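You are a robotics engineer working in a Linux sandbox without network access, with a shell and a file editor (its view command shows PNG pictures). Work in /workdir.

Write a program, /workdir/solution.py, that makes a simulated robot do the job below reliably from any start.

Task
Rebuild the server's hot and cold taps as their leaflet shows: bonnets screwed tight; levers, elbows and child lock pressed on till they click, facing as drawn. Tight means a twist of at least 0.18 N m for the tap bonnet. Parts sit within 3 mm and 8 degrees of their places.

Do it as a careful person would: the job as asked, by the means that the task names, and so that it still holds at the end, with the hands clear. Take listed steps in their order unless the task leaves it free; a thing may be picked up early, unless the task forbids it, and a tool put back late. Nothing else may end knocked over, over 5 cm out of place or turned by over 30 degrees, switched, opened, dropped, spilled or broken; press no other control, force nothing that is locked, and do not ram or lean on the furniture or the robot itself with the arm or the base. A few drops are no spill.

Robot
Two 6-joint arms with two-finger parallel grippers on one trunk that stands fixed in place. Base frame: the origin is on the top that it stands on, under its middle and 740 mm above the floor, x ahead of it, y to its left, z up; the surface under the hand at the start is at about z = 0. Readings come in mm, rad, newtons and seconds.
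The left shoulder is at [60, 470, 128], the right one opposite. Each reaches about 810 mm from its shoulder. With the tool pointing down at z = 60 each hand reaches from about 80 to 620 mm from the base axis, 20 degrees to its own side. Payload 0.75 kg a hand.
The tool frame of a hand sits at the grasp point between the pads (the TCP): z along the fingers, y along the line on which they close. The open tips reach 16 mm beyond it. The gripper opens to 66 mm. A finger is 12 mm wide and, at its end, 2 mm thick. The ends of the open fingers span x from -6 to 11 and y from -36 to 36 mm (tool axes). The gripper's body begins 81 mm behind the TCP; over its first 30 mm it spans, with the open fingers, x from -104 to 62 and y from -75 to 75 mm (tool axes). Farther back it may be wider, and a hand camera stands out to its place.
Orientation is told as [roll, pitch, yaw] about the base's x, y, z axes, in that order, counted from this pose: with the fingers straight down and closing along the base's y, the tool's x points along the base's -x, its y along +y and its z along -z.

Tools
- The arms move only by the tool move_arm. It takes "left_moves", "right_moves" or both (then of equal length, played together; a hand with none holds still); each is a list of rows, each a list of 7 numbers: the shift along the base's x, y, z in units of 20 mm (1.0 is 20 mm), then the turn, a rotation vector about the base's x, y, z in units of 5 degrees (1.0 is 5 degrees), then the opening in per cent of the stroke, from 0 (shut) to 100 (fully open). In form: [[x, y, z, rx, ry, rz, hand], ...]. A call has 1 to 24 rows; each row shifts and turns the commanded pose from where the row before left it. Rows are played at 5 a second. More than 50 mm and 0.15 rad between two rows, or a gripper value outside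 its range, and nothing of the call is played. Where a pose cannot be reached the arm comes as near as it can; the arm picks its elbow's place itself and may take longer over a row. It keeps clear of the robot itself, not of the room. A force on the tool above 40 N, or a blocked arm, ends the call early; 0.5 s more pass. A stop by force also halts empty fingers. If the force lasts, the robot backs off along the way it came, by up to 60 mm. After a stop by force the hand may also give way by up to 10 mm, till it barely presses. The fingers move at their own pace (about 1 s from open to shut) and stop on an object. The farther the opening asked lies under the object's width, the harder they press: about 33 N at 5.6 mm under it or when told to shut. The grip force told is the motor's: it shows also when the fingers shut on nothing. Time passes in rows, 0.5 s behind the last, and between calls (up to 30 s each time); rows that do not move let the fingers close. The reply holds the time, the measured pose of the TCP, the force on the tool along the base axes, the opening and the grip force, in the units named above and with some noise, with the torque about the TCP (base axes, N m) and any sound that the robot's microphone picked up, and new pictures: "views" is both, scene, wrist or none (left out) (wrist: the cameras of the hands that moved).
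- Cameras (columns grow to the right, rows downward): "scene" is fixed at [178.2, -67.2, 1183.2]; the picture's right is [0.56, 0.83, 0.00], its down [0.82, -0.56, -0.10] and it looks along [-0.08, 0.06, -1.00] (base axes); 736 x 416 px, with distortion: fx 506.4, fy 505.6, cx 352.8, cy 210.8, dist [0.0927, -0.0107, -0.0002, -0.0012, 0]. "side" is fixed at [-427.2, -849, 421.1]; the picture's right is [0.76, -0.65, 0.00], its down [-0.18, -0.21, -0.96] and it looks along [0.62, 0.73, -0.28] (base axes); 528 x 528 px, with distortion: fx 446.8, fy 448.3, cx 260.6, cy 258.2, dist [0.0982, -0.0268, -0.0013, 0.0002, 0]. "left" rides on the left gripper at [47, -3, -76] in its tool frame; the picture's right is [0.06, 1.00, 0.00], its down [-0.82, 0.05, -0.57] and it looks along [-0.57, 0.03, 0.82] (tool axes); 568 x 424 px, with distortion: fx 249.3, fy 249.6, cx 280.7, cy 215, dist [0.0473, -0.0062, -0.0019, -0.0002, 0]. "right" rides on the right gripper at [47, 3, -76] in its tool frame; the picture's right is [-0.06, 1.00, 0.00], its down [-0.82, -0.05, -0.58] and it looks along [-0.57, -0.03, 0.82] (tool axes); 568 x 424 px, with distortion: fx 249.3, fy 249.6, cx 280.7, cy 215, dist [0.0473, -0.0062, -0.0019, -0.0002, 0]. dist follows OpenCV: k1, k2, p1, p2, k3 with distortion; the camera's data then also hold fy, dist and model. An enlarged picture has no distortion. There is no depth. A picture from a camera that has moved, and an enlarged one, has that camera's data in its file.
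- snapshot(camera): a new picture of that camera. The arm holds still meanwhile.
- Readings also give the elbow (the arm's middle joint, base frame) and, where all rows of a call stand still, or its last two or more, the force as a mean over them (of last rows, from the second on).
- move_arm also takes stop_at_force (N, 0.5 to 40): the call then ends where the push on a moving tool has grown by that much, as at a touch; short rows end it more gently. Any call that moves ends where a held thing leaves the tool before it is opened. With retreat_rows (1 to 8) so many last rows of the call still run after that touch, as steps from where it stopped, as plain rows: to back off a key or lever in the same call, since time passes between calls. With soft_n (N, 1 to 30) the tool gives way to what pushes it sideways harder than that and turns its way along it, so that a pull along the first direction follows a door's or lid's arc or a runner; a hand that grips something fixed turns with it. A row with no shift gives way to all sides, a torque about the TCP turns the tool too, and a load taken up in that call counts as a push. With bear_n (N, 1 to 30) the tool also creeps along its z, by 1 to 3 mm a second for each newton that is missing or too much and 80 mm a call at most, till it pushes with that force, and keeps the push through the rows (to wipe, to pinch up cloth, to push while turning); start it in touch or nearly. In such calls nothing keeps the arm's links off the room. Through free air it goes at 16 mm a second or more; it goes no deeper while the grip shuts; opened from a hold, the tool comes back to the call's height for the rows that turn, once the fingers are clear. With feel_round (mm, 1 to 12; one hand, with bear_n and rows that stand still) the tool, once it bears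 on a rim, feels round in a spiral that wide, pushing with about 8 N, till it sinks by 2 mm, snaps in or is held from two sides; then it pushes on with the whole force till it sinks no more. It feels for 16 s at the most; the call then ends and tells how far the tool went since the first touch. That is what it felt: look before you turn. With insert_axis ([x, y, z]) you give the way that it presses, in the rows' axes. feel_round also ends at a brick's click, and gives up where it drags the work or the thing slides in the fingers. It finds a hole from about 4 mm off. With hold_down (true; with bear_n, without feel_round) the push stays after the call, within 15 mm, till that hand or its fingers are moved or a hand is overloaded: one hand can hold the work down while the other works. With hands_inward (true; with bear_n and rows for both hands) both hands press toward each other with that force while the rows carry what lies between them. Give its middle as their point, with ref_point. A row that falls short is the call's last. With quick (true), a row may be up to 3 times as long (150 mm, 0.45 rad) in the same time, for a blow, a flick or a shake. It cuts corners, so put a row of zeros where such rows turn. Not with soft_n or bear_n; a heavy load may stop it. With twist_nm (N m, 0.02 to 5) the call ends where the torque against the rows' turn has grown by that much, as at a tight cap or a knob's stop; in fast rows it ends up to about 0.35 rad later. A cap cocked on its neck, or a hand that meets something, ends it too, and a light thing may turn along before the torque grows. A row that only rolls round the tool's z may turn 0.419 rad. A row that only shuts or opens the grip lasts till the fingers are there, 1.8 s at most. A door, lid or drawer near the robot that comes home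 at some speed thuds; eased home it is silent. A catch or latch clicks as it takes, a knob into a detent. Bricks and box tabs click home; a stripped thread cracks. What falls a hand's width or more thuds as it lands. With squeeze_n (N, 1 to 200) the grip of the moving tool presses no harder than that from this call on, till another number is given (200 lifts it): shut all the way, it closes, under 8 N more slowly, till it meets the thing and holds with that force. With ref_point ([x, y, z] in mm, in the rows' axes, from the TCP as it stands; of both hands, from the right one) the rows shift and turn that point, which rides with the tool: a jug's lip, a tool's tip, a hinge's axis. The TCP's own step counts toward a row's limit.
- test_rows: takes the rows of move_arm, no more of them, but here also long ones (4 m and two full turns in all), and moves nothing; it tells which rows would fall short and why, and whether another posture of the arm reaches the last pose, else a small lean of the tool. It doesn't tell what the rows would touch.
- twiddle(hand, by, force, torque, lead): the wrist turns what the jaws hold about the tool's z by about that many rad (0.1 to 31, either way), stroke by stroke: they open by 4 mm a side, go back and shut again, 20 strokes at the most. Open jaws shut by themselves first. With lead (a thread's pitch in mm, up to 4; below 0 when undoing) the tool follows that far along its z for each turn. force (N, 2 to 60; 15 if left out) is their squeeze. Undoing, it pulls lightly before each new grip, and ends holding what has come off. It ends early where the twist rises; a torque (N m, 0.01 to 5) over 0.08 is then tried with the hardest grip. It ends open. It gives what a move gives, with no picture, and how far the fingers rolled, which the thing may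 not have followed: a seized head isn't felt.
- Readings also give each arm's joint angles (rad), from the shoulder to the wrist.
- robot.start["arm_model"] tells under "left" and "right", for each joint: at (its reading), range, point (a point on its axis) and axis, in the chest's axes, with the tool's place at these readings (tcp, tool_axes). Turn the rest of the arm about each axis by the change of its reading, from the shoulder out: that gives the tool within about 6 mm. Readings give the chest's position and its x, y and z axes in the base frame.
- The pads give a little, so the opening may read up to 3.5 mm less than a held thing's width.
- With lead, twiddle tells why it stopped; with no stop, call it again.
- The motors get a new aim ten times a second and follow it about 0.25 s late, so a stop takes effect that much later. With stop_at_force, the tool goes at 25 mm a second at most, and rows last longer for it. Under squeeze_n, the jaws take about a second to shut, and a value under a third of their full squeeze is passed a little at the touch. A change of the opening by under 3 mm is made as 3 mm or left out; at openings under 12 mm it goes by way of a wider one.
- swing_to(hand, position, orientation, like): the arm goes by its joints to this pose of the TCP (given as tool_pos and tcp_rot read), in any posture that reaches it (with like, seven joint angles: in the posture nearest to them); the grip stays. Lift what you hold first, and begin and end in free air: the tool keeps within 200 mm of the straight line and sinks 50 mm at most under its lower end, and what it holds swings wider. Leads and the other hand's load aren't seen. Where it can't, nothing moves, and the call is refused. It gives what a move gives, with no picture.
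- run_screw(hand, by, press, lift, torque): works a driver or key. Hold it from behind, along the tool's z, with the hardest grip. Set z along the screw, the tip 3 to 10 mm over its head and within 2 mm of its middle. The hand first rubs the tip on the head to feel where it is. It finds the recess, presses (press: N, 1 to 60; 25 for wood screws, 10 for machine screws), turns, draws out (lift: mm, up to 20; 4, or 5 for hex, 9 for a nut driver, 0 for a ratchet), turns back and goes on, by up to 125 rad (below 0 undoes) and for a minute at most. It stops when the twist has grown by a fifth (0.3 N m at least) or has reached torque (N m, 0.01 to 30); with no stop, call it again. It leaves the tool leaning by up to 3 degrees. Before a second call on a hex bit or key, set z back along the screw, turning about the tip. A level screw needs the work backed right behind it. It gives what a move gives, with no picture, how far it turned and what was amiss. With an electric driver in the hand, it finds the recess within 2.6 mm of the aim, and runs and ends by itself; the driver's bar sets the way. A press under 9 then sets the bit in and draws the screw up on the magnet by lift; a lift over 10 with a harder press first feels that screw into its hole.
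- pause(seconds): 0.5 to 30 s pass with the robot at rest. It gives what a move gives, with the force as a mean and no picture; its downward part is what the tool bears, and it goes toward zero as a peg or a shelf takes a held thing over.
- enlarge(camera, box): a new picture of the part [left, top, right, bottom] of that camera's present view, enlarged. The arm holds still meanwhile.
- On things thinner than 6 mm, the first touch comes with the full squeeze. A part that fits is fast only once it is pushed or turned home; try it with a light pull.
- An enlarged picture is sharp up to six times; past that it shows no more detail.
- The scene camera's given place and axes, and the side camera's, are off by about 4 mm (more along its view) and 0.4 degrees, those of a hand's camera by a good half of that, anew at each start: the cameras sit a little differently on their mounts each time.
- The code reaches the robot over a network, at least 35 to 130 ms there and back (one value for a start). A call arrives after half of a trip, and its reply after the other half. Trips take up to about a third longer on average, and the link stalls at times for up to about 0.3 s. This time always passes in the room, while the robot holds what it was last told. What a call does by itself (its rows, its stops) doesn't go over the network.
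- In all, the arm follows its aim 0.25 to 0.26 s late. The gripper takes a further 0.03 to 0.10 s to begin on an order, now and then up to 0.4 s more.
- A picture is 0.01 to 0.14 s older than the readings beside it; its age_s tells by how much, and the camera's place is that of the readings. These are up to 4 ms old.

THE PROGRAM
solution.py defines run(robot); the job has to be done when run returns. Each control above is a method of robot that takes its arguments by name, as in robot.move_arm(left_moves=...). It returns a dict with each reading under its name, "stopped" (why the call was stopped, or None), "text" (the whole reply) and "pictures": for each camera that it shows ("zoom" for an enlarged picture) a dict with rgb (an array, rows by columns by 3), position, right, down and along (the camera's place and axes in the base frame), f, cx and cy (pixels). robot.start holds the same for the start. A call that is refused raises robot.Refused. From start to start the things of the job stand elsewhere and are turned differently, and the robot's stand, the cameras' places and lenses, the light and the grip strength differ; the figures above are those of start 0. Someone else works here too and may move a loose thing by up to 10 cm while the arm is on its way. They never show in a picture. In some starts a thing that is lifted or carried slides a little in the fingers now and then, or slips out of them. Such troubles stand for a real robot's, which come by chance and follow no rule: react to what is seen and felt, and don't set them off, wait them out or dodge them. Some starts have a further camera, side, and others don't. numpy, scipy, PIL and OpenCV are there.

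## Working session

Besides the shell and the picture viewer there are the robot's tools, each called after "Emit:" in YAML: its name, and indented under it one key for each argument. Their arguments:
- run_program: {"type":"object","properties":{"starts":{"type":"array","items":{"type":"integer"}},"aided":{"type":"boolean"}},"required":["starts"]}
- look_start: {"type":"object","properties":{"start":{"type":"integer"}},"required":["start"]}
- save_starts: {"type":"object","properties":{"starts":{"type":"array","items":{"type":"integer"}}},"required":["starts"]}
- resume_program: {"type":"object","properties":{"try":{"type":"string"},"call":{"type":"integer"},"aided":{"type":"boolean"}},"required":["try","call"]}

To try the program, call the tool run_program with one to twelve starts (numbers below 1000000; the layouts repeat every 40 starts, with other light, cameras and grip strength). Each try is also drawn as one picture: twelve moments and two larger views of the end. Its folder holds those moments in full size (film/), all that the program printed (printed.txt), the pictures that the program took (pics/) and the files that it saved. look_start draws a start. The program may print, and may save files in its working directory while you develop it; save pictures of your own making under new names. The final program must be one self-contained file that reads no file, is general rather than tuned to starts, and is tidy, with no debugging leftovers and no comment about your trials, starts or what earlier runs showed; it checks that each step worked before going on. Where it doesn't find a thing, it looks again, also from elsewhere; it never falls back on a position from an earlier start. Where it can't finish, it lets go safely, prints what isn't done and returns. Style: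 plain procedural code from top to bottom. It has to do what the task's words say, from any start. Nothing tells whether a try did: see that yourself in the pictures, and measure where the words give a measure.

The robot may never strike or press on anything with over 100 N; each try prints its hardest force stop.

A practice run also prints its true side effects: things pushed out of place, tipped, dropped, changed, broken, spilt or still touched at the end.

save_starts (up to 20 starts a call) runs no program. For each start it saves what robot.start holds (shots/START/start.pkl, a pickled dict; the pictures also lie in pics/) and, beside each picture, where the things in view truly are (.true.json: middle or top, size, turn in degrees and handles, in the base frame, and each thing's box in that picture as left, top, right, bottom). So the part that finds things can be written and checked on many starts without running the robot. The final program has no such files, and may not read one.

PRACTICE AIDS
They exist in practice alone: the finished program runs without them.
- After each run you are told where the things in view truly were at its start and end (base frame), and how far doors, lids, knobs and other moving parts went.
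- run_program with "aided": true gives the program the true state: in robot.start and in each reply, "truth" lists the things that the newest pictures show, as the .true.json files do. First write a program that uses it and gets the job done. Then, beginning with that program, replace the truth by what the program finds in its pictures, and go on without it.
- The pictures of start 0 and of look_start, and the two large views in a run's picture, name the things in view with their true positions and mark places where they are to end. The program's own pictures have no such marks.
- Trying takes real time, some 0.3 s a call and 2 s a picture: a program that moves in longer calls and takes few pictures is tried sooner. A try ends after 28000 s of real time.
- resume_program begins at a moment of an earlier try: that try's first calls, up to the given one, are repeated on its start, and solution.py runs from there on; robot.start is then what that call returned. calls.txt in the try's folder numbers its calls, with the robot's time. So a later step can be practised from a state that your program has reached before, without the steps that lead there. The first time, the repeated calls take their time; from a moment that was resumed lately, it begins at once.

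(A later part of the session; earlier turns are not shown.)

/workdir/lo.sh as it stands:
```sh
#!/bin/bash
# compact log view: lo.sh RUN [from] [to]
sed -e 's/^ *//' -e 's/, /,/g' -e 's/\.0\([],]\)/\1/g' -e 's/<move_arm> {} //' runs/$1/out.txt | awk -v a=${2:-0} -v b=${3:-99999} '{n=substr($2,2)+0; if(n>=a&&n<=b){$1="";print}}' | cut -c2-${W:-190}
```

```bash
cd /workdir && for n in 1089 1090 1091 1092; do echo "#### $n"; W=175 ./lo.sh 069_start$n | grep -E "DROPPED|SEARCHED|GIVEN|==|put down|closer" | cut -c1-170; done | head -230
```

```text
#### 1089
#51 SEARCHED all missing [] ['block[270,249,9] q0.69','spring[324,47,7] q0.70']
#54 closer cup[189,164,10] q0.82 -> ['cup[87,340,10] q0.81','cup[187,165,11] q1.08n'] pic1
#54 == cup[187,165,11] q1.08n side -1 left cost 0.6 0.0 sort [0,0,0] q [-1.2,0.1,2.1,0,0.9,0.1]
#71 DROPPED cup at [0,160,0] [([-77,203,10],92)]
#80 closer cup[187,166,11] q1.00 -> ['cup[87,340,10] q0.81'] pic5
#83 closer cup[87,340,10] q0.81 -> ['cup[85,340,10] q1.03n'] pic6
#83 == cup[85,340,10] q1.03n side 1 left cost 1.8 1.0 sort [0,15,0] q [-1.4,-0.3,2.6,-0,1,-0]
#101 DROPPED cup at [440,340,0] [([474,360,10],90)]
#110 closer cup[84,341,11] q1.00 -> [] pic10
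#147 closer cup[-65,203,10] q0.46 up-0.0 -> ['cup[485,352,10] q0.67 up-0.0','cup[-66,202,10] q0.82 up-0.0n'] pic13
#147 SEARCHED ['cup'] missing [] ['cup[485,352,10] q0.67 up-0.0','cup[-66,202,10] q0.82 up-0.0n']
#147 == cup[-66,202,10] q0.82 up-0.0n side None left cost 9.2 4.0 sort [0,45,0] q [-1.5,0.2,2.3,-0.9,1.1,2.5]
#168 put down [120,180,0] TRUE [110,183] z[0,20] yaw-157 tilt0
#171 closer cup[120,180,10] q1.00 -> ['cup[485,352,10] q0.67 up-0.0','cup[119,182,10] q1.07n'] pic18
#171 == cup[119,182,10] q1.07n side 1 left cost 0.5 0.0 sort [0,0,0] q [-1.4,0,2.2,-0,0.9,-0.1]
#189 DROPPED cup at [400,300,0] [([395,205,11],79)]
#197 closer cup[119,183,11] q1.00 -> ['cup[485,352,10] q0.67 up-0.0'] pic22
#200 closer cup[485,352,10] q0.67 up-0.0 -> [] pic23
#234 closer cup[485,352,10] q0.50 up-0.0 -> ['cup[401,200,10] q0.44 up-1.0'] pic26
#237 closer cup[401,200,10] q0.44 up-1.0 -> ['cup[404,201,10] q0.65 up-0.0n'] pic27
#243 closer cup[404,201,10] q0.65 up-0.0n -> [] pic28
#367 SEARCHED ['cup'] missing [] ['cup[404,202,10] q0.70 up-0.0n','cup[483,356,10] q0.70 up0.0n']
#367 == cup[404,202,10] q0.70 up-0.0n side None left cost 12.5 7.8 sort [0,38,0] q [-0.3,0.4,2,-1.3,0.9,2.3]
#393 put down [120,180,0] TRUE [110,182] z[0,20] yaw-147 tilt180
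#396 closer cup[120,180,10] q1.00 -> ['cup[483,356,10] q0.70 up0.0n','cup[120,181,11] q0.70 up-1.0n'] pic33
#396 == cup[483,356,10] q0.70 up0.0n side None left cost 13.0 0.5 sort [0,-90,0] q [-0.3,0.4,1.7,-0,1,1.4]
#416 put down [431,335,10] TRUE [474,360] z[-4,24] yaw-4 tilt90
#419 closer cup[440,340,10] q1.00 up0.0 -> ['cup[120,181,11] q0.70 up-1.0n'] pic38
#434 GIVEN UP cup
#434 == stem[361,195,26] q1.07n side 1 left cost 0.2 0.0 sort [0,0,0] q [-0.7,0.3,1.8,0,1,0.3]
#453 DROPPED stem at [120,180,0] [([184,186,6],97)]
#461 closer stem[361,194,26] q1.00 -> ['stem[74,35,26] q1.10n'] pic44
#461 == stem[74,35,26] q1.10n side -1 right cost 0.5 0.3 sort [0,8,0] q [1.5,0.7,1.1,0.1,1.5,0.5]
#482 DROPPED stem at [80,-100,0] [([74,-55,6],97)]
#502 closer stem[76,37,26] q1.00 -> [] pic50
#537 closer stem[82,-55,6] q0.62 up-0.1 -> ['stem[195,183,6] q0.70 up-0.1','stem[32,84,6] q0.52 up-0.1','stem[-43,169,26] q0.55','stem[53,43,26] q0.53','stem[-6,-75,26] q
#537 SEARCHED ['stem'] missing [] ['stem[195,183,6] q0.70 up-0.1','stem[82,-55,6] q0.78 up-0.1n']
#543 closer stem[195,183,6] q0.70 up-0.1 -> ['stem[82,-55,6] q0.78 up-0.1n','stem[193,184,6] q0.89 up-0.1n'] pic54
#543 == stem[193,184,6] q0.89 up-0.1n side 1 left cost 7.4 3.3 sort [0,-52,0] q [-0.8,0.5,1.9,-0.5,1.4,-0.5]
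#565 DROPPED stem at [380,260,0] [([294,207,6],97)]
#570 == stem[82,-55,6] q0.78 up-0.1n side -1 right cost 7.8 4.6 sort [0,52,0] q [1.4,0.9,1.1,0.3,1.9,-2.7]
#591 DROPPED stem at [100,0,0] [([126,10,6],97)]
#614 closer stem[192,184,5] q1.00 up-0.1 -> ['stem[81,-54,5] q1.00 up-0.1'] pic63
#617 closer stem[81,-54,5] q1.00 up-0.1 -> [] pic64
#653 closer stem[134,8,6] q0.63 up-0.1 -> ['stem[644,578,6] q0.46 up-0.1','stem[305,202,6] q0.75 up-0.1','stem[32,84,6] q0.53 up-0.1','stem[-79,70,26] q0.56','stem[-43,17
#653 SEARCHED ['stem'] missing [] ['stem[305,202,6] q0.75 up-0.1','stem[135,8,6] q0.88 up-0.1n']
#656 closer stem[305,202,6] q0.75 up-0.1 -> ['stem[135,8,6] q0.88 up-0.1n','stem[303,205,6] q0.89 up-0.1n'] pic68
#656 == stem[303,205,6] q0.89 up-0.1n side None left cost 12.7 1.0 sort [0,105,0] q [-0.9,0.3,1.9,0.1,1,0.8]
#674 put down [26,180,9] TRUE [-11,180] z[-5,17] yaw-143 tilt97
#677 closer stem[0,180,6] q1.00 up-0.1 -> ['stem[135,8,6] q0.88 up-0.1n','stem[-2,179,6] q0.87 up-0.1n'] pic73
#677 == stem[-2,179,6] q0.87 up-0.1n side 1 left cost 7.5 3.4 sort [0,-52,0] q [-2.2,0.4,2,0.6,1.3,0.6]
#711 == stem[135,8,6] q0.88 up-0.1n side None left cost 12.9 0.9 sort [0,-98,0] q [-1.4,0.5,1.5,0,1.1,-1.2]
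#737 put down [54,-100,9] TRUE [72,-93] z[-4,16] yaw-95 tilt97
#744 closer stem[80,-100,6] q1.00 up-0.1 -> ['stem[79,-93,6] q0.85 up-0.1n'] pic85
#744 == stem[79,-93,6] q0.85 up-0.1n side None right cost 12.0 1.1 sort [0,-98,0] q [1.5,0.3,1.9,-0,0.9,1.6]
#763 put down [320,-226,9] TRUE [322,-195] z[-7,18] yaw-2 tilt97
#769 closer stem[320,-200,6] q1.00 up-0.1 -> ['stem[329,-199,6] q0.91 up-0.1n'] pic90
#769 == stem[329,-199,6] q0.91 up-0.1n side -1 left cost 7.0 3.2 sort [0,52,0] q [-1.1,1,0.8,-0.4,0.6,0.6]
#800 == spring[120,-241,7] q0.98n side -1 right cost 0.4 0.2 sort [0,0,0] q [1.3,-0.1,2.5,0,0.8,0]
#810 closer spring[120,-241,7] q0.98 -> ['spring[324,48,7] q1.08n'] pic99
#810 == spring[324,48,7] q1.08n side 1 left cost 0.6 0.2 sort [0,0,0] q [-1,0.6,1.3,-0,1.2,-0.5]
#830 DROPPED spring at [180,160,0] [([172,148,103],44)]
#839 closer spring[324,49,7] q1.00 -> [] pic103
#873 SEARCHED ['spring'] missing [] ['spring[146,80,7] q0.79','spring[129,-179,7] q0.90']
#876 closer spring[129,-179,7] q0.90 -> ['spring[146,80,7] q0.79','spring[128,-178,7] q1.02n'] pic106
#876 == spring[128,-178,7] q1.02n side -1 right cost 0.4 0.2 sort [0,0,0] q [1.3,0.1,2.2,0,0.8,0]
#895 DROPPED spring at [320,-340,0] [([123,-177,8],0)]
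#903 closer spring[128,-179,8] q1.00 -> ['spring[146,80,7] q0.79'] pic110
#909 closer spring[146,80,7] q0.79 -> ['spring[145,80,7] q1.01n'] pic111
#909 == spring[145,80,7] q1.01n side 1 left cost 0.6 0.3 sort [0,0,0] q [-1.3,0.3,1.8,-0,1,-0.6]
#975 closer spring[2,-75,7] q0.55 -> ['spring[344,-318,6] q0.90 up0.0'] pic121
#1324 SEARCHED ['spring'] missing ['spring'] ['spring[343,-318,6] q0.97 up0.0n']
#1324 == spring[343,-318,6] q0.97 up0.0n side -1 right cost 6.0 2.0 sort [0,-52,0] q [0.4,0.6,1.7,0.2,1.6,0.2]
#### 1090
#51 closer spring[443,-180,15] q0.59 -> ['spring[103,-322,7] q0.79','spring[286,12,11] q0.54'] pic1
#57 closer spring[286,12,11] q0.54 -> ['spring[103,-322,7] q0.79','spring[286,10,11] q1.04n'] pic2
#63 SEARCHED all missing [] ['block[420,-231,9] q0.70','block[310,208,9] q0.57']
#63 == cup[209,-24,11] q1.05n side 1 left cost 0.5 0.0 sort [0,0,0] q [-1.3,0.7,1.2,0,1.2,0]
#83 DROPPED cup at [160,-140,0] [([137,-174,10],93)]
#92 closer cup[208,-24,10] q1.00 -> ['cup[446,-42,10] q0.88'] pic6
#98 closer cup[446,-42,10] q0.88 -> ['cup[444,-43,10] q1.04n'] pic7
#98 == cup[444,-43,10] q1.04n side -1 right cost 0.6 0.1 sort [0,-8,0] q [0.8,0.8,1,-0,1.2,0.1]
#116 DROPPED cup at [160,-180,0] [([137,-174,10],93)]
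#125 closer cup[444,-43,10] q1.00 -> [] pic11
#152 SEARCHED ['cup'] missing [] ['cup[189,-221,10] q0.68 up-0.0','cup[132,-171,10] q0.68 up-0.0']
#155 closer cup[189,-221,10] q0.68 up-0.0 -> ['cup[131,-173,10] q0.76 up-0.0n','cup[189,-222,10] q0.72 up0.0n'] pic14
#155 == cup[131,-173,10] q0.76 up-0.0n side None right cost 11.6 3.2 sort [0,-60,0] q [1.5,-0.1,2.6,-1,0.3,-1.7]
#176 closer cup[130,-174,11] q1.00 up0.0 -> ['cup[189,-222,10] q0.72 up0.0n'] pic18
#176 == cup[189,-222,10] q0.72 up0.0n side None right cost 13.7 0.1 sort [0,90,0] q [1.1,-0,2.3,0,0.8,0.2]
#198 put down [131,-25,10] TRUE [145,-20] z[-4,23] yaw119 tilt93
#205 closer cup[140,-20,10] q1.00 up0.0 -> [] pic23
#235 closer cup[132,-170,10] q0.50 up-0.0 -> ['cup[137,-20,10] q0.50 up-0.0'] pic26
#238 closer cup[137,-20,10] q0.50 up-0.0 -> ['cup[139,-21,10] q0.70 up-0.0n'] pic27
#305 SEARCHED ['cup'] missing [] ['cup[139,-21,10] q0.70 up-0.0n','cup[132,-173,10] q0.70 up0.0n']
#305 == cup[139,-21,10] q0.70 up-0.0n side None left cost 14.3 0.4 sort [0,-90,0] q [-1.4,0.6,1.3,0,1.2,1.2]
#328 put down [130,-40,10] TRUE [145,-39] z[-4,23] yaw-91 tilt93
#335 closer cup[140,-40,10] q1.00 up0.0 -> ['cup[132,-173,10] q0.70 up0.0n'] pic32
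#335 == cup[132,-173,10] q0.70 up0.0n side None right cost 11.5 3.0 sort [0,-60,0] q [1.6,-0.1,2.6,-1,0.4,-1.6]
#356 closer cup[130,-174,11] q1.00 up0.0 -> [] pic36
#368 GIVEN UP cup
#368 == stem[415,49,26] q1.11n side None left cost 1.9 0.5 sort [1,0,0] q [-0.9,0.8,0.9,-0,1.4,-0.1]
#408 DROPPED stem at [140,-20,0] [([159,62,6],97)]
#416 closer stem[414,50,26] q1.00 -> ['stem[411,205,26] q0.89'] pic47
#419 closer stem[411,205,26] q0.89 -> ['stem[410,204,26] q1.06n'] pic48
#419 == stem[410,204,26] q1.06n side 1 left cost 0.1 0.0 sort [0,0,0] q [-0.6,0.4,1.6,-0,1.1,-0.1]
#440 DROPPED stem at [140,-20,0] [([180,-29,6],97)]
#448 closer stem[410,204,26] q1.00 -> [] pic52
#481 closer stem[177,-26,6] q0.58 up-0.1 -> ['stem[387,-32,6] q0.45 up-0.1','stem[175,-29,6] q0.83 up-0.1n'] pic55
#484 closer stem[387,-32,6] q0.45 up-0.1 -> ['stem[175,-29,6] q0.83 up-0.1n'] pic57
#511 SEARCHED ['stem'] missing [] ['stem[176,-29,6] q0.93 up-0.1n','stem[155,61,6] q0.89 up-0.1n']
#511 == stem[176,-29,6] q0.93 up-0.1n side None right cost 12.0 1.0 sort [0,-98,0] q [1.3,0.5,1.6,-0,1.1,1.4]
#532 put down [193,-142,9] TRUE [185,-120] z[-5,17] yaw-151 tilt97
#535 closer stem[180,-120,6] q1.00 up-0.1 -> ['stem[155,61,6] q0.89 up-0.1n','stem[180,-119,6] q0.83 up-0.1n'] pic62
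#535 == stem[180,-119,6] q0.83 up-0.1n side 1 right cost 7.3 3.2 sort [0,-52,0] q [1.5,0.7,1.4,-0.4,1.7,-0.5]
#556 DROPPED stem at [200,-220,0] [([230,-252,6],97)]
#564 closer stem[179,-119,5] q1.00 up-0.1 -> ['stem[155,61,6] q0.89 up-0.1n'] pic66
#564 == stem[155,61,6] q0.89 up-0.1n side None left cost 10.4 2.3 sort [0,-60,0] q [-1.4,0.9,1,0.1,1.9,0.1]
#588 put down [120,20,0] TRUE [125,20] z[0,52] yaw-147 tilt0
#595 closer stem[120,20,26] q1.00 -> ['stem[121,20,26] q1.02n'] pic71
#595 == stem[121,20,26] q1.02n side -1 right cost 0.2 0.0 sort [0,0,0] q [1.4,0.6,1.3,-0,1.2,0.1]
#614 DROPPED stem at [200,-40,0] [([151,-74,6],97)]
#634 closer stem[120,20,26] q1.00 -> [] pic77
#665 SEARCHED ['stem'] missing [] ['stem[224,-250,6] q0.76 up-0.1','stem[146,-72,6] q0.70 up-0.1']
#669 closer stem[146,-72,6] q0.70 up-0.1 -> ['stem[224,-250,6] q0.76 up-0.1','stem[145,-74,6] q0.86 up-0.1n'] pic80
#669 == stem[145,-74,6] q0.86 up-0.1n side -1 right cost 8.8 5.7 sort [0,52,0] q [1.7,0.3,2.2,-1.3,0.7,2.2]
#702 closer stem[224,-250,6] q0.76 up-0.1 -> ['stem[224,-252,6] q0.88 up-0.1n'] pic88
#702 == stem[224,-252,6] q0.88 up-0.1n side None right cost 12.1 0.8 sort [0,-105,0] q [0.9,-0.1,2.4,-0.1,0.6,0.4]
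#722 put down [193,-142,9] TRUE [186,-120] z[-5,17] yaw-150 tilt97
#725 closer stem[180,-120,6] q1.00 up-0.1 -> ['stem[181,-120,6] q0.70 up-0.1n'] pic93
#725 == stem[181,-120,6] q0.70 up-0.1n side 1 right cost 7.3 3.2 sort [0,-52,0] q [1.5,0.7,1.5,-0.4,1.7,-0.5]
#763 == stem[286,-17,96] q1.50n side 1 right cost 0.2 0.0 sort [0,0,0] q [1.1,0.5,1.2,-0,1.4,0.1]
#790 == spring[287,33,11] q1.04n side 1 left cost 0.6 0.4 sort [0,0,0] q [-1.1,0.6,1.4,-0,1.2,0.5]
#809 DROPPED spring at [60,120,0] [([154,130,6],90)]
#818 closer spring[287,33,11] q1.00 -> ['spring[103,-322,7] q0.80'] pic112
#823 closer spring[103,-322,7] q0.80 -> ['spring[106,-323,7] q0.90n'] pic113
#823 == spring[106,-323,7] q0.90n side -1 right cost 0.9 0.7 sort [0,8,0] q [1.3,-0.3,2.6,-0,0.9,-0]
#842 DROPPED spring at [340,-340,0] [([334,-387,8],0)]
#850 closer spring[106,-323,8] q1.00 -> [] pic117
#877 SEARCHED ['spring'] missing [] ['spring[325,-388,7] q0.81','spring[152,134,7] q0.86 up-0.0']
#880 closer spring[325,-388,7] q0.81 -> ['spring[152,134,7] q0.86 up-0.0','spring[327,-388,7] q1.04n'] pic120
#880 == spring[327,-388,7] q1.04n side -1 right cost 0.4 0.2 sort [0,0,0] q [0.3,0,2.3,-0,0.8,0.1]
#914 closer spring[152,134,7] q0.86 up-0.0 -> ['spring[151,129,6] q0.81 up0.0n'] pic127
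#914 == spring[151,129,6] q0.81 up0.0n side 1 left cost 10.3 8.0 sort [0,-45,0] q [-1.5,0.1,2.6,2.1,0.4,0.6]
#### 1091
#49 SEARCHED all missing [] []
#53 closer cup[259,-49,10] q0.82 -> ['cup[52,-304,10] q0.83','cup[258,-46,11] q1.05n'] pic1
#53 == cup[258,-46,11] q1.05n side 1 right cost 0.5 0.1 sort [0,0,0] q [1.1,0.5,1.5,0,1.1,-0.4]
#73 DROPPED cup at [140,-20,0] [([117,11,10],93)]
#82 closer cup[259,-48,11] q1.00 -> ['cup[52,-304,10] q0.83'] pic5
#85 closer cup[52,-304,10] q0.83 -> ['cup[48,-298,10] q0.73n'] pic6
#85 == cup[48,-298,10] q0.73n side -1 right cost 0.7 0.2 sort [0,8,0] q [1.6,-0.2,2.6,0,0.9,0.1]
#92 closer cup[48,-298,10] q0.73 -> [] pic8
#124 closer cup[125,10,10] q0.52 up0.0 -> ['cup[54,-221,10] q0.81'] pic11
#178 SEARCHED ['cup'] missing [] ['cup[54,-221,10] q0.81','cup[123,15,10] q0.70 up0.0n']
#181 closer cup[54,-221,10] q0.81 -> ['cup[123,15,10] q0.70 up0.0n','cup[50,-215,10] q0.80n'] pic12
#181 == cup[50,-215,10] q0.80n side -1 right cost 0.5 0.0 sort [0,0,0] q [1.6,-0.1,2.4,0,0.8,0]
#199 DROPPED cup at [20,-160,0] [([-16,-162,10],0)]
#208 closer cup[50,-216,14] q1.00 -> ['cup[123,15,10] q0.70 up0.0n','cup[-12,-155,10] q0.88n'] pic16
#208 == cup[-12,-155,10] q0.88n side -1 right cost 0.5 0.1 sort [0,0,0] q [1.8,0.1,2.1,-0,0.9,-0.6]
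#228 DROPPED cup at [20,-160,0] [([-4,-69,10],93)]
#237 closer cup[-11,-159,13] q1.00 -> ['cup[123,15,10] q0.70 up0.0n'] pic20
#237 == cup[123,15,10] q0.70 up0.0n side None left cost 8.8 3.4 sort [0,45,0] q [-1.2,1,0.9,-0.5,1.9,2.4]
#260 put down [100,100,0] TRUE [93,100] z[0,20] yaw7 tilt0
#267 closer cup[100,100,10] q1.00 -> ['cup[99,101,10] q1.03n'] pic25
#267 == cup[99,101,10] q1.03n side 1 right cost 0.6 0.1 sort [0,-8,0] q [1.5,0.8,1,0,1.2,-0.1]
#296 closer cup[99,100,9] q1.00 -> ['cup[100,104,11] q1.07n'] pic29
#296 == cup[100,104,11] q1.07n side 1 left cost 0.6 0.1 sort [0,-8,0] q [-1.5,0.2,2.1,-0,0.8,0.1]
#314 DROPPED cup at [100,100,0] [([51,241,10],93)]
#323 closer cup[100,105,12] q1.00 -> [] pic33
#355 closer cup[59,241,10] q0.53 up0.0 -> ['cup[4,-70,10] q0.49 up-0.0'] pic36
#361 closer cup[4,-70,10] q0.49 up-0.0 -> [] pic37
#728 SEARCHED ['cup'] missing ['cup'] ['cup[60,240,10] q0.70 up-0.0n']
#728 == cup[60,240,10] q0.70 up-0.0n side None left cost 14.3 0.2 sort [0,90,0] q [-1.6,-0.2,2.5,-0,0.8,0.6]
#750 put down [135,-9,10] TRUE [133,-1] z[-4,23] yaw-38 tilt93
#753 closer cup[140,0,10] q1.00 up0.0 -> ['cup[141,0,10] q0.68 up-0.0n'] pic42
#753 == cup[141,0,10] q0.68 up-0.0n side None left cost 9.1 2.8 sort [0,-52,0] q [-1.2,0.4,2,-1,0.6,-1.4]
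#773 put down [260,-240,0] TRUE [255,-243] z[0,20] yaw-83 tilt0
#779 closer cup[260,-240,10] q1.00 -> ['cup[264,-240,11] q0.93n'] pic47
#779 == cup[264,-240,11] q0.93n side -1 right cost 0.5 0.0 sort [0,0,0] q [0.8,0.1,2.2,0,0.9,0.1]
#813 GIVEN UP cup
#813 == stem[243,-10,26] q1.14n side -1 right cost 0.1 0.0 sort [0,0,0] q [1.2,0.6,1.3,-0,1.2,-0.1]
#829 DROPPED stem at [80,-80,0] [([81,-27,6],97)]
#837 closer stem[242,-8,26] q1.00 -> ['stem[327,-345,26] q1.04n','stem[429,198,34] q0.80n'] pic58
#837 == stem[327,-345,26] q1.04n side -1 right cost 0.1 0.0 sort [0,0,0] q [0.4,0,2.2,0,0.9,-0.1]
#855 DROPPED stem at [240,-200,0] [([180,-210,6],97)]
#863 closer stem[327,-346,28] q1.00 -> ['stem[429,198,34] q0.80n'] pic62
#863 == stem[429,198,34] q0.80n side 1 left cost 0.3 0.1 sort [0,-8,0] q [-0.6,0.4,1.7,0,1,-0.1]
#872 closer stem[429,198,34] q0.80 -> [] pic64
#908 closer stem[89,-27,6] q0.65 up-0.1 -> ['stem[187,-211,6] q0.62 up-0.1','stem[87,-24,6] q0.85 up-0.1n'] pic67
#911 closer stem[187,-211,6] q0.62 up-0.1 -> ['stem[87,-24,6] q0.85 up-0.1n','stem[187,-207,6] q0.91 up-0.1n'] pic68
#911 SEARCHED ['stem'] missing [] ['stem[87,-24,6] q0.85 up-0.1n','stem[187,-207,6] q0.91 up-0.1n']
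#911 == stem[87,-24,6] q0.85 up-0.1n side -1 right cost 8.2 5.0 sort [0,52,0] q [1.2,0.4,1.9,1,0.9,-2.1]
#930 DROPPED stem at [160,-20,0] [([62,90,6],97)]
#938 closer stem[91,-27,3] q1.00 up-0.1 -> ['stem[187,-207,6] q0.91 up-0.1n'] pic72
#938 == stem[187,-207,6] q0.91 up-0.1n side None right cost 12.1 0.7 sort [0,98,0] q [1.1,0,2.3,0,0.8,0.6]
#957 put down [273,-262,9] TRUE [253,-242] z[-7,19] yaw-154 tilt97
#963 closer stem[260,-240,6] q1.00 up-0.1 -> ['stem[259,-240,6] q0.98 up-0.1n'] pic77
#963 == stem[259,-240,6] q0.98 up-0.1n side 1 left cost 7.2 4.2 sort [0,45,0] q [-1.4,1,0.8,0.7,0.5,-0.8]
#984 DROPPED stem at [160,-20,0] [([153,-24,6],97)]
#995 closer stem[257,-240,5] q1.00 up-0.1 -> [] pic81
#1032 closer stem[70,89,6] q0.65 up-0.1 -> ['stem[161,-24,6] q0.74 up-0.1','stem[70,89,6] q0.94 up-0.1n'] pic84
#1032 SEARCHED ['stem'] missing [] ['stem[161,-24,6] q0.74 up-0.1','stem[70,89,6] q0.94 up-0.1n']
#1035 closer stem[161,-24,6] q0.74 up-0.1 -> ['stem[70,89,6] q0.94 up-0.1n','stem[161,-23,6] q0.95 up-0.1n'] pic85
#1035 == stem[161,-23,6] q0.95 up-0.1n side -1 left cost 9.1 5.8 sort [0,-52,0] q [-1.2,0.4,2.1,-1.6,0.3,-1.2]
#1069 == stem[70,89,6] q0.94 up-0.1n side 1 left cost 13.5 10.5 sort [0,45,0] q [-1.4,0.9,1.2,-0.3,1.9,2.7]
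#1106 == spring[266,-112,7] q1.01n side -1 right cost 0.4 0.2 sort [0,0,0] q [1.1,0.4,1.8,-0,1,0]
#1131 DROPPED spring at [240,-80,0] [([295,-134,6],90)]
#1148 == spring[399,-204,7] q1.01n side -1 right cost 0.4 0.2 sort [0,0,0] q [0.7,0.4,1.7,-0,1,-0.1]
#1168 DROPPED spring at [200,-180,0] [([115,-139,6],90)]
#1177 closer spring[398,-206,8] q1.00 -> ['spring[319,51,11] q0.77n','spring[265,-114,8] q1.00'] pic108
#1180 closer spring[265,-114,8] q1.00 -> ['spring[319,51,11] q0.77n','spring[303,-134,7] q0.79 up0.0n'] pic109
#1180 == spring[319,51,11] q0.77n side -1 right cost 0.6 0.3 sort [0,-8,0] q [1.1,0.9,0.9,0.1,1.3,-0.5]
#1190 closer spring[319,51,11] q0.77 -> ['spring[303,-134,7] q0.79 up0.0n'] pic111
#1190 == spring[303,-134,7] q0.79 up0.0n side 1 right cost 5.7 3.2 sort [0,-45,0] q [1.3,0.6,1.7,-0.7,1.3,-0.8]
#1241 SEARCHED ['spring'] missing [] ['spring[123,-140,6] q0.92 up-0.0']
#1244 closer spring[123,-140,6] q0.92 up-0.0 -> ['spring[121,-136,6] q0.87 up0.0n'] pic119
#1244 == spring[121,-136,6] q0.87 up0.0n side None right cost 10.8 0.9 sort [0,-82,0] q [1.5,0.2,2,-0.1,1,-0.9]
#1263 put down [13,-164,6] TRUE [14,-164] z[-3,15] yaw-60 tilt90
#1270 closer spring[20,-160,7] q1.00 up0.0 -> ['spring[18,-161,7] q0.82n'] pic124
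#1270 == spring[18,-161,7] q0.82n side -1 right cost 0.4 0.2 sort [0,0,0] q [1.7,0.1,2.2,0,0.9,0.4]
#1316 closer spring[21,-159,7] q1.00 -> [] pic132
#1343 SEARCHED ['spring'] missing [] ['spring[281,-250,6] q0.90 up0.0']
#1346 closer spring[281,-250,6] q0.90 up0.0 -> ['spring[283,-248,6] q0.85 up-0.0n'] pic134
#1346 == spring[283,-248,6] q0.85 up-0.0n side None right cost 10.2 0.4 sort [0,-90,0] q [0.8,0.1,2.2,0,0.8,0]
#1364 put down [13,-164,6] TRUE [14,-165] z[-3,15] yaw120 tilt90
#1370 closer spring[20,-160,7] q1.00 up0.0 -> ['spring[22,-160,7] q0.70 up-0.0n'] pic139
#1370 == spring[22,-160,7] q0.70 up-0.0n side -1 left cost 6.2 3.0 sort [0,-52,0] q [-1.4,0.9,0.9,-0.7,1.1,-1.7]
#### 1092
#49 SEARCHED all missing [] ['block[253,-228,9] q0.62','spring[274,8,11] q0.68','block[272,269,9] q0.58']
```

```bash
cd /workdir && cat devrun.py && cat t89.py && cat sf.py && cat lo.sh
```

```text
"""dev only: runs main.run with event logging"""
import sys; sys.path.insert(0,'/workdir')
import harness as H, numpy as np, pickle, os, traceback, time, shutil, importlib.util
from harness import P
NAMES={'cup':'valve cup','stem':'valve stem','spring':'valve spring','ring':'sealing ring','bonnet':'tap bonnet','elbow':'inlet elbow','red lever':'red tap lever','blue lever':'blue tap lever','lock':'child lock button'}
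LOOKS=45
def r1(v): return np.round(np.asarray(v,float),1).tolist()
def r0(v): return np.round(np.asarray(v,float)).astype(int).tolist()
def instrument(M,d='.',save=True):
    os.makedirs(d+'/fits',exist_ok=True); S=H.STATE; last={}; HELD=open(d+'/held.pkl','wb')
    def wrap(name,after=None,before=None):
        f=getattr(M,name,None)
        if f is None: return
        def g(*a,**k):
            b=before(*a,**k) if before else None
            r=f(*a,**k)
            if after:
                try: after(r,b,*a,**k)
                except Exception as e: P('logerr',name,repr(e))
            return r
        setattr(M,name,g)
    def pic(view,shape,pose,screens=()):
        S['k']+=1
        if save: H.cv2.imwrite(d+'/fits/%03d.jpg'%S['k'],H.draw(M,view,shape,pose,screens,step=2),[H.cv2.IMWRITE_JPEG_QUALITY,85])
        return 'pic%d'%S['k']
    def TT(kind,near):
        t=H.truth(NAMES[kind],near)[:1]
        return 'TRUE %s z%s yaw%d tilt%d'%(r0(t[0]['centre'][:2]),r0(t[0]['foot_top_z']),t[0]['yaw'],t[0]['tilt']) if t else ''
    def desc(p): return '%s%s q%.2f%s%s'%(p.kind,r0(M.place_of(p)),p.quality,'' if p.pose[2,2]>.95 else ' up%.1f'%p.pose[2,2],'n' if p.near else '')
    wrap('hand_view',lambda r,b,*a,**k:last.update(view=r))
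    wrap('locate',lambda r,b,*a,**k:last.update(loc=r))
    wrap('fit',lambda r,b,*a,**k:last.update(fit=r,q=max(last.get('q',0),r.quality)))
    wrap('colour_share',lambda r,b,*a,**k:last.update(col=r))
    wrap('calibrate',lambda r,b,job:P('CALIB',r,r1(job.unit[:3,3]),[r1(np.degrees(a.offsets)) for a in job.arms]))
    wrap('search',lambda r,b,job,names,*a:P('SEARCHED',names if len(names)==1 else 'all','missing',M.missing(job,names),[desc(p) for p in job.things if p.side is None and (p.quality<.7 if len(names)>1 else p.kind in names)]))
    wrap('look_closer',lambda r,b,job,part,arm=None:P(' closer',desc(part),'->',[desc(p) for p in M.loose(job,part.kind)],pic(last['view'],M.SHAPES[part.kind],min(M.loose(job,part.kind)+[part],key=lambda p:M.norm(M.place_of(p)-M.place_of(part))+20*(p is part)).pose)))
    wrap('move_part',lambda r,b,job,plan:r or P('MOVE FAILED'),lambda job,plan:P('==',desc(plan.part),'side',plan.target.side,plan.arm.hand,'cost %.1f %.1f'%(plan.cost,plan.way.cost),'sort',r0(plan.way.sort),'q',r1(M.joints_for(plan.arm,plan.part.pose@plan.way.grip))))
    wrap('look_at_part',lambda r,b,job,arm,part,*a:P('  look',r,'q%.2f col%.2f'%(last['loc'].quality,last.get('col',0)),'d',r1(M.place_of(part)-b),pic(last['view'],M.SHAPES[part.kind],last['loc'].pose)),lambda job,arm,part,*a:M.place_of(part))
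    wrap('close_on',lambda r,b,job,plan:P('  grip w%.1f f%.1f'%(plan.arm.width,job.reply[plan.arm.hand+'_gripper_force']),'miss',r1(M.miss(plan.arm,plan.start))))
    def lih(r,b,job,plan,*a):
        arm=plan.arm; A=M.frame(M.PINCH); dd=M.six_of(M.inv(A)@plan.held@M.inv(b)@A); pose=arm.pose@plan.held
        v=last['view']; pickle.dump(dict(n=S['n'],kind=plan.part.kind,way=plan.way,pose=arm.pose,width=arm.width,before=b,after=plan.held,ok=bool(r),png=H.cv2.imencode('.png',v.rgb)[1],mask=H.cv2.imencode('.png',v.mask)[1],f=v.f,centre=v.centre,cam=v.pose),HELD); HELD.flush()
        P('  held' if r else '  NOT HELD','q%.2f w%.1f'%(last['q'],arm.width),'d',r1(dd[:3]),r0(np.degrees(dd[3:])),pic(last['view'],M.held_shapes(arm,plan)[0],pose),'' if r else TT(plan.part.kind,pose[:3,3]))
    wrap('look_in_hand',lih,lambda job,plan,*a:(last.update(q=0),plan.held)[1])
    wrap('unit_shift',lambda r,b,job,view,point,*a:last.update(us='us q%.2f %s'%(last['fit'].quality,r1(M.apply(r,point)-point))))
    wrap('stir_down',lambda r,b,job,arm,start,goal,*a:P('  lowered',r,last.get('us'),'from',b[0],'to',r1(M.apply(arm.pose,M.PINCH)-M.apply(goal,M.PINCH)),'dF',r0(np.array(job.reply[arm.hand+'_ft_force'])-b[1]),'w%.1f'%arm.width,'lean',int(M.angle_between(goal[:3,2],[0,0,-1]))),lambda job,arm,start,*a:(r1(M.apply(arm.pose,M.PINCH)-M.apply(start,M.PINCH)),np.array(job.reply[arm.hand+'_ft_force'])))
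    def ins(r,b,job,arm,part,side,*a):
        o=M.inv(M.seat_of(job,part.kind,side))@part.pose
        P('  INSPECT',part.kind,side,r,'q%.2f col%.2f'%(part.quality,last.get('col',0)),r1(o[:3,3]),'tilt%d turn%d'%(M.angle_between(o[:3,2],[0,0,1]),M.heading(o[:3,0])),last.get('us'),pic(last['view'],M.SHAPES[part.kind],part.pose,M.placed(M.UNIT,job.unit)),TT(part.kind,part.pose[:3,3]))
    wrap('inspect',ins)
    wrap('come_down_on',lambda r,b,job,arm,part,h,roll,*a:P('  down on',part.kind,arm.hand,'h%.1f roll%d'%(h,roll),r is not None,last.get('us')))
    def tw(r,b,job,arm,point,first,lastr,*a):
        if abs(first-lastr)>6 or r>.012: P('   twist %d..%d lag %.3f w%.1f'%(first,lastr,r,arm.width),job.reply[arm.hand+'_torque'],r1(M.apply(arm.pose,M.PINCH)-point))
    wrap('twist',tw)
    wrap('set_grip',lambda r,b,job,arm,o,**k:abs(o-35.4)<.5 and k and P('  light grip w%.1f f%.1f'%(arm.width,job.reply[arm.hand+'_gripper_force'])))
    wrap('settle',lambda r,b,job,arm,goal,*a:a==(0.45,0.9) and P('  ring at',r1(M.apply(arm.pose,M.PINCH)-M.apply(goal,M.PINCH)),'lean',int(M.angle_between(goal[:3,2],[0,0,-1])),'w%.1f'%arm.width,last.get('us')))
    def pl(r,b,job,arm,*a,**k):
        if last.get('pressing'): P('    play',r,'tipz %.1f'%M.apply(arm.pose,M.TIP)[2],job.reply[arm.hand+'_ft_force']) if len(a[0])==11 else None
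    wrap('play',pl)
    wrap('press',lambda r,b,job,part:(last.update(pressing=0),P('  PRESSED',part.kind,r,'clicked',part.clicked)),lambda *a:last.update(pressing=1))
    wrap('screw_down',lambda r,b,job,part:P('  SCREWED',r))
    wrap('put_back',None,lambda job,plan:P('PUT BACK',plan.part.kind))
    wrap('put_down',lambda r,b,job,plan:r and P('  put down',r0(job.things[-1].pose[:3,3]),TT(plan.part.kind,job.things[-1].pose[:3,3])))
    wrap('lower',lambda r,b,job,plan,goal,attempt:(r is None or r>=3.2) and P('  STUCK',plan.part.kind,r and round(r,1),'attempt',attempt))
    wrap('feel_way_in',lambda r,b,job,arm:P('  FELT',r1(arm.pose[:3,3]),arm.order_known,'w%.1f'%arm.width))
    wrap('fasten',lambda r,b,job,part:r or P('FASTEN FAILED',part.kind,part.side))
    wrap('assemble',lambda r,b,job:P('ASSEMBLED',r))
    wrap('confirm',lambda r,b,job,view,part:P('CONFIRM',desc(part),'q%.2f'%last['loc'].quality,last['loc'].count,pic(view,M.SHAPES[part.kind],last['loc'].pose)))
    wrap('look_for_strays',None,lambda job,arm,name:P('STRAYS',name))
    def guard(job,arm,point,distance,*a):
        last['far']=last.get('far',0)+(distance==150)
        if last['far']>LOOKS: raise RuntimeError('dev: search too long')
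    wrap('go_look',None,guard)
    wrap('hook_out',lambda r,b,job,plan:P('HOOKED',r,r0(M.place_of(plan.target.hooked)),TT('spring',M.place_of(plan.target.hooked))),lambda job,plan:P('  hook at',r1(M.place_of(plan.target.hooked)),TT('spring',M.place_of(plan.target.hooked))))
    wrap('settle',lambda r,b,job,arm,goal,*a:r or P('  settle failed',r1(M.miss(arm,goal)),r1(arm.q),job.reply[arm.hand+'_ft_force']))
    def ck(job,name):
        rb=job.robot; job.robot=None; pickle.dump((job,S['n']),open(d+'/ck_%s.pkl'%name.replace(' ',''),'wb')); job.robot=rb; P('STEP',name,'cpu %d'%time.process_time())
    ktd=M.kinds_to_do
    def kinds(job):
        t=ktd(job)
        if t and t[0]!=last.get('step'): last['step']=t[0]; ck(job,t[0])
        return [] if t and t[0]==H.STATE.get('stop') else t
    M.kinds_to_do=kinds
def load_main(path):
    spec=importlib.util.spec_from_file_location('M',path); M=importlib.util.module_from_spec(spec); spec.loader.exec_module(M); return M
def upgrade(M,job,name):
    order=list(M.KINDS); job.in_hand=None
    for t in job.things:
        t.glimpsed=False
        if not hasattr(t,'fast'): t.fast=t.side is not None and order.index(t.kind)<order.index(name); t.clicked=False
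def run(robot,resume=None,stop=None):
    shutil.copy('/workdir/main.py','main_used.py'); M=load_main('main_used.py')
    robot=H.Proxy(robot); instrument(M); H.STATE['stop']=stop
    try:
        if resume:
            f='at_%d'%resume[2] if len(resume)==3 else 'ck_'+resume[1].replace(' ','')
            job,n=pickle.load(open('/workdir/runs/%s/%s.pkl'%(resume[0],f),'rb')); job.robot=robot; H.STATE['n']=n; upgrade(M,job,resume[1])
            if os.path.exists('/workdir/hook.py'): exec(open('/workdir/hook.py').read(),dict(M=M,job=job,P=P,np=np))
            print(M.assemble(job)); M.stand_back(job)
        else: M.run(robot)
    except Exception:
        e=traceback.format_exc(); P('DEV ABORT' if 'dev: ' in e[-60:] else e); print(e[-40:] if 'dev: ' in e[-60:] else e[-400:])
    P('END cpu %d'%time.process_time())
"""dev: glimpses and false confirmations in stored scans"""
import sys,pickle,zlib,main as M,numpy as np,harness as H,cv2,json,glob,time
from devrun import NAMES
def scans(run):
    for s in pickle.load(open('runs/%s/scans.pkl'%run,'rb')):
        job,n,v=pickle.loads(zlib.decompress(s)); view=M.Record(**v)
        view.lab=cv2.cvtColor(cv2.GaussianBlur(view.rgb.astype(np.float32)/255,(0,0),0.8),cv2.COLOR_RGB2Lab)
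        for t in job.things: t.glimpsed=False
        yield job,n,view
def truths(run):
    T=[]
    for name,kw,r in H.read_calls('runs/'+run):
        if not isinstance(r,str): T+=r.get('truth') or []
        if len(T)>600: break
    return T
def nearest(T,part):
    pl=M.place_of(part); return min([np.linalg.norm(np.array(t['centre'])[:2]-pl[:2]) for t in T if NAMES[part.kind] in t['name']]+[999])
if __name__=='__main__':
  for run in sys.argv[1:]:
    T=truths(run); out=[]
    for job,n,view in scans(run):
        job.things=[t for t in job.things if t.kind not in M.KINDS]; job.found_empty=[]
        M.scan(job,view,list(M.KINDS))
        out+=['#%d %s%s %.2f%s'%(n,p.kind,M.apply(M.inv(job.unit),M.place_of(p))[:2].round().astype(int).tolist(),p.quality,' TRUE' if nearest(T,p)<10 else '') for p in job.things if p.glimpsed]
    print(run,out,flush=True)
import sys,cv2
from mont import montage
d=sys.argv[1]; d=d if '/' in d else 'runs/'+d
ks=[int(k) for k in sys.argv[2].split(',')]
montage([cv2.imread(f'{d}/fits/{k:03d}.jpg') for k in ks],'tmp/a.png',int(sys.argv[3]) if len(sys.argv)>3 else 3,float(sys.argv[4]) if len(sys.argv)>4 else 1,ks)
#!/bin/bash
# compact log view: lo.sh RUN [from] [to]
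sed -e 's/^ *//' -e 's/, /,/g' -e 's/\.0\([],]\)/\1/g' -e 's/<move_arm> {} //' runs/$1/out.txt | awk -v a=${2:-0} -v b=${3:-99999} '{n=substr($2,2)+0; if(n>=a&&n<=b){$1="";print}}' | cut -c2-${W:-190}
```

```bash
cd /workdir && cat harness.py | head -120; ls runs/069_start1090 | head; ls runs/069_start1090/pics | head -5; ls runs/069_start1090/pics | wc -l
```

```text
"""dev only: logging proxy + monkeypatches"""
import sys,os,pickle,time,traceback,json
os.environ.setdefault('OMP_NUM_THREADS','1'); os.environ.setdefault('OPENBLAS_NUM_THREADS','1')
import numpy as np, cv2
cv2.setNumThreads(1)
np.set_printoptions(precision=2,suppress=True,linewidth=220)
OUT=None; STATE=dict(n=0,k=0,t=0,truth=None,dir='.')
def P(*a):
    print('%6.1f #%d'%(STATE['t'],STATE['n']),*a,file=OUT,flush=True)
def extra(r): return [l for l in r['text'].split('\n') if l and not l.startswith(('stops so far','left_','right_','chest','time','left joints','right joints'))]
def strip(r):
    e=dict(r); e['pictures']={c:{k:v for k,v in p.items() if k!='rgb'} for c,p in r.get('pictures',{}).items()}; return e
class Proxy:
    def __init__(s,robot):
        global OUT
        s._r=robot; s.start=robot.start; s.Refused=robot.Refused; OUT=open('out.txt','w'); s._f=open('calls.pkl','wb')
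        STATE['truth']=robot.start.get('truth'); pickle.dump(('start',{},robot.start),s._f)
    def __getattr__(s,name):
        def call(**kw):
            STATE['n']+=1
            try: r=getattr(s._r,name)(**kw)
            except s.Refused as e:
                P('REFUSED',name,e); pickle.dump((name,kw,str(e)),s._f); s._f.flush(); STATE['n']-=0; raise
            e=strip(r)
            for c,p in r.get('pictures',{}).items(): e['pictures'][c]['png']=cv2.imencode('.png',p['rgb'],[cv2.IMWRITE_PNG_COMPRESSION,1])[1].tobytes()
            pickle.dump((name,kw,e),s._f); s._f.flush()
            STATE['t']=r.get('time',STATE['t'])
            if r.get('truth'): STATE['truth']=r['truth']
            if name not in('enlarge','snapshot'):
                x=extra(r)
                if x or r.get('stopped'): P('  <%s>'%name,{k:v for k,v in kw.items() if 'moves' not in k and k not in('like','position','orientation')},' | '.join(x).replace('; the commanded pose is now the measured one',' [cmd=meas]').replace('(the readings are from after the stop)',''))
            return r
        return call
def read_calls(d):
    f=open(d+'/calls.pkl','rb')
    while True:
        try: yield pickle.load(f)
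        except EOFError: return
def unpng(r):
    for p in r.get('pictures',{}).values():
        if 'png' in p: p['rgb']=cv2.imdecode(np.frombuffer(p['png'],np.uint8),1)
    return r
class Diverged(BaseException): pass
class Replay:
    class Refused(Exception): pass
    def __init__(s,d,out=sys.stdout):
        global OUT
        OUT=out; s._it=read_calls(d); s.start=next(s._it)[2]; STATE['truth']=s.start.get('truth')
    def __getattr__(s,name):
        def call(**kw):
            STATE['n']+=1
            try: n,k,r=next(s._it)
            except StopIteration: raise Diverged('end')
            if n!=name: raise Diverged(f"call {STATE['n']}: {name} vs logged {n}")
            if isinstance(r,str): raise s.Refused(r)
            STATE['t']=r.get('time',STATE['t'])
            if r.get('truth'): STATE['truth']=r['truth']
            return unpng(r)
        return call
def draw(M,view,shape,pose,screens=(),col=(0,255,0),im=None,step=1.5):
    if im is None:
        im=np.ascontiguousarray(view.rgb[:,:,::-1]); m=cv2.morphologyEx(view.mask,cv2.MORPH_GRADIENT,np.ones((2,2),np.uint8)); im[m>0]=(255,120,0)
    pts,_=M.outline(view,shape,pose,step,screens)
    for x,y in M.pixels(view,M.apply(pose,pts)): cv2.circle(im,(int(x*8),int(y*8)),6,col,-1,cv2.LINE_AA,3)
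    return im
def instrument(M,save=True):
    fit=M.fit; os.makedirs(STATE['dir']+'/fits',exist_ok=True)
    def fit2(view,shape,pose,about,spread,*a,**k):
        f=fit(view,shape,pose,about,spread,*a,**k)
        name=next((n for n,s in M.SHAPES.items() if len(s)==len(shape) and s[0].half is shape[0].__dict__.get('half')),'unit' if shape is M.UNIT else 'other')
        if STATE.get('quiet'): return f
        d=M.six_of(np.linalg.inv(about)@f.pose@np.linalg.inv(pose)@about); STATE['k']+=1
        P('  fit%d'%STATE['k'],name,'q%.2f'%f.quality,'n',f.count,'d',d[:3].round(1),np.degrees(d[3:]).round(1),'at',f.pose[:3,3].round(1))
        if save: cv2.imwrite(STATE['dir']+'/fits/%03d.jpg'%STATE['k'],draw(M,view,shape,f.pose,k.get('screens',())),[cv2.IMWRITE_JPEG_QUALITY,88])
        return f
    M.fit=fit2
def truth(name,near=None):
    t=[t for t in STATE['truth'] or [] if name in t['name']]
    if near is not None: t.sort(key=lambda t:np.linalg.norm(np.array(t['centre'])-near))
    return t
__pycache__
calls.pkl
calls.txt
ck_cup.pkl
film
film.png
fits
held.pkl
main_used.py
out.txt
000_left.json
000_left.png
000_right.json
000_right.png
000_scene.json
542
```

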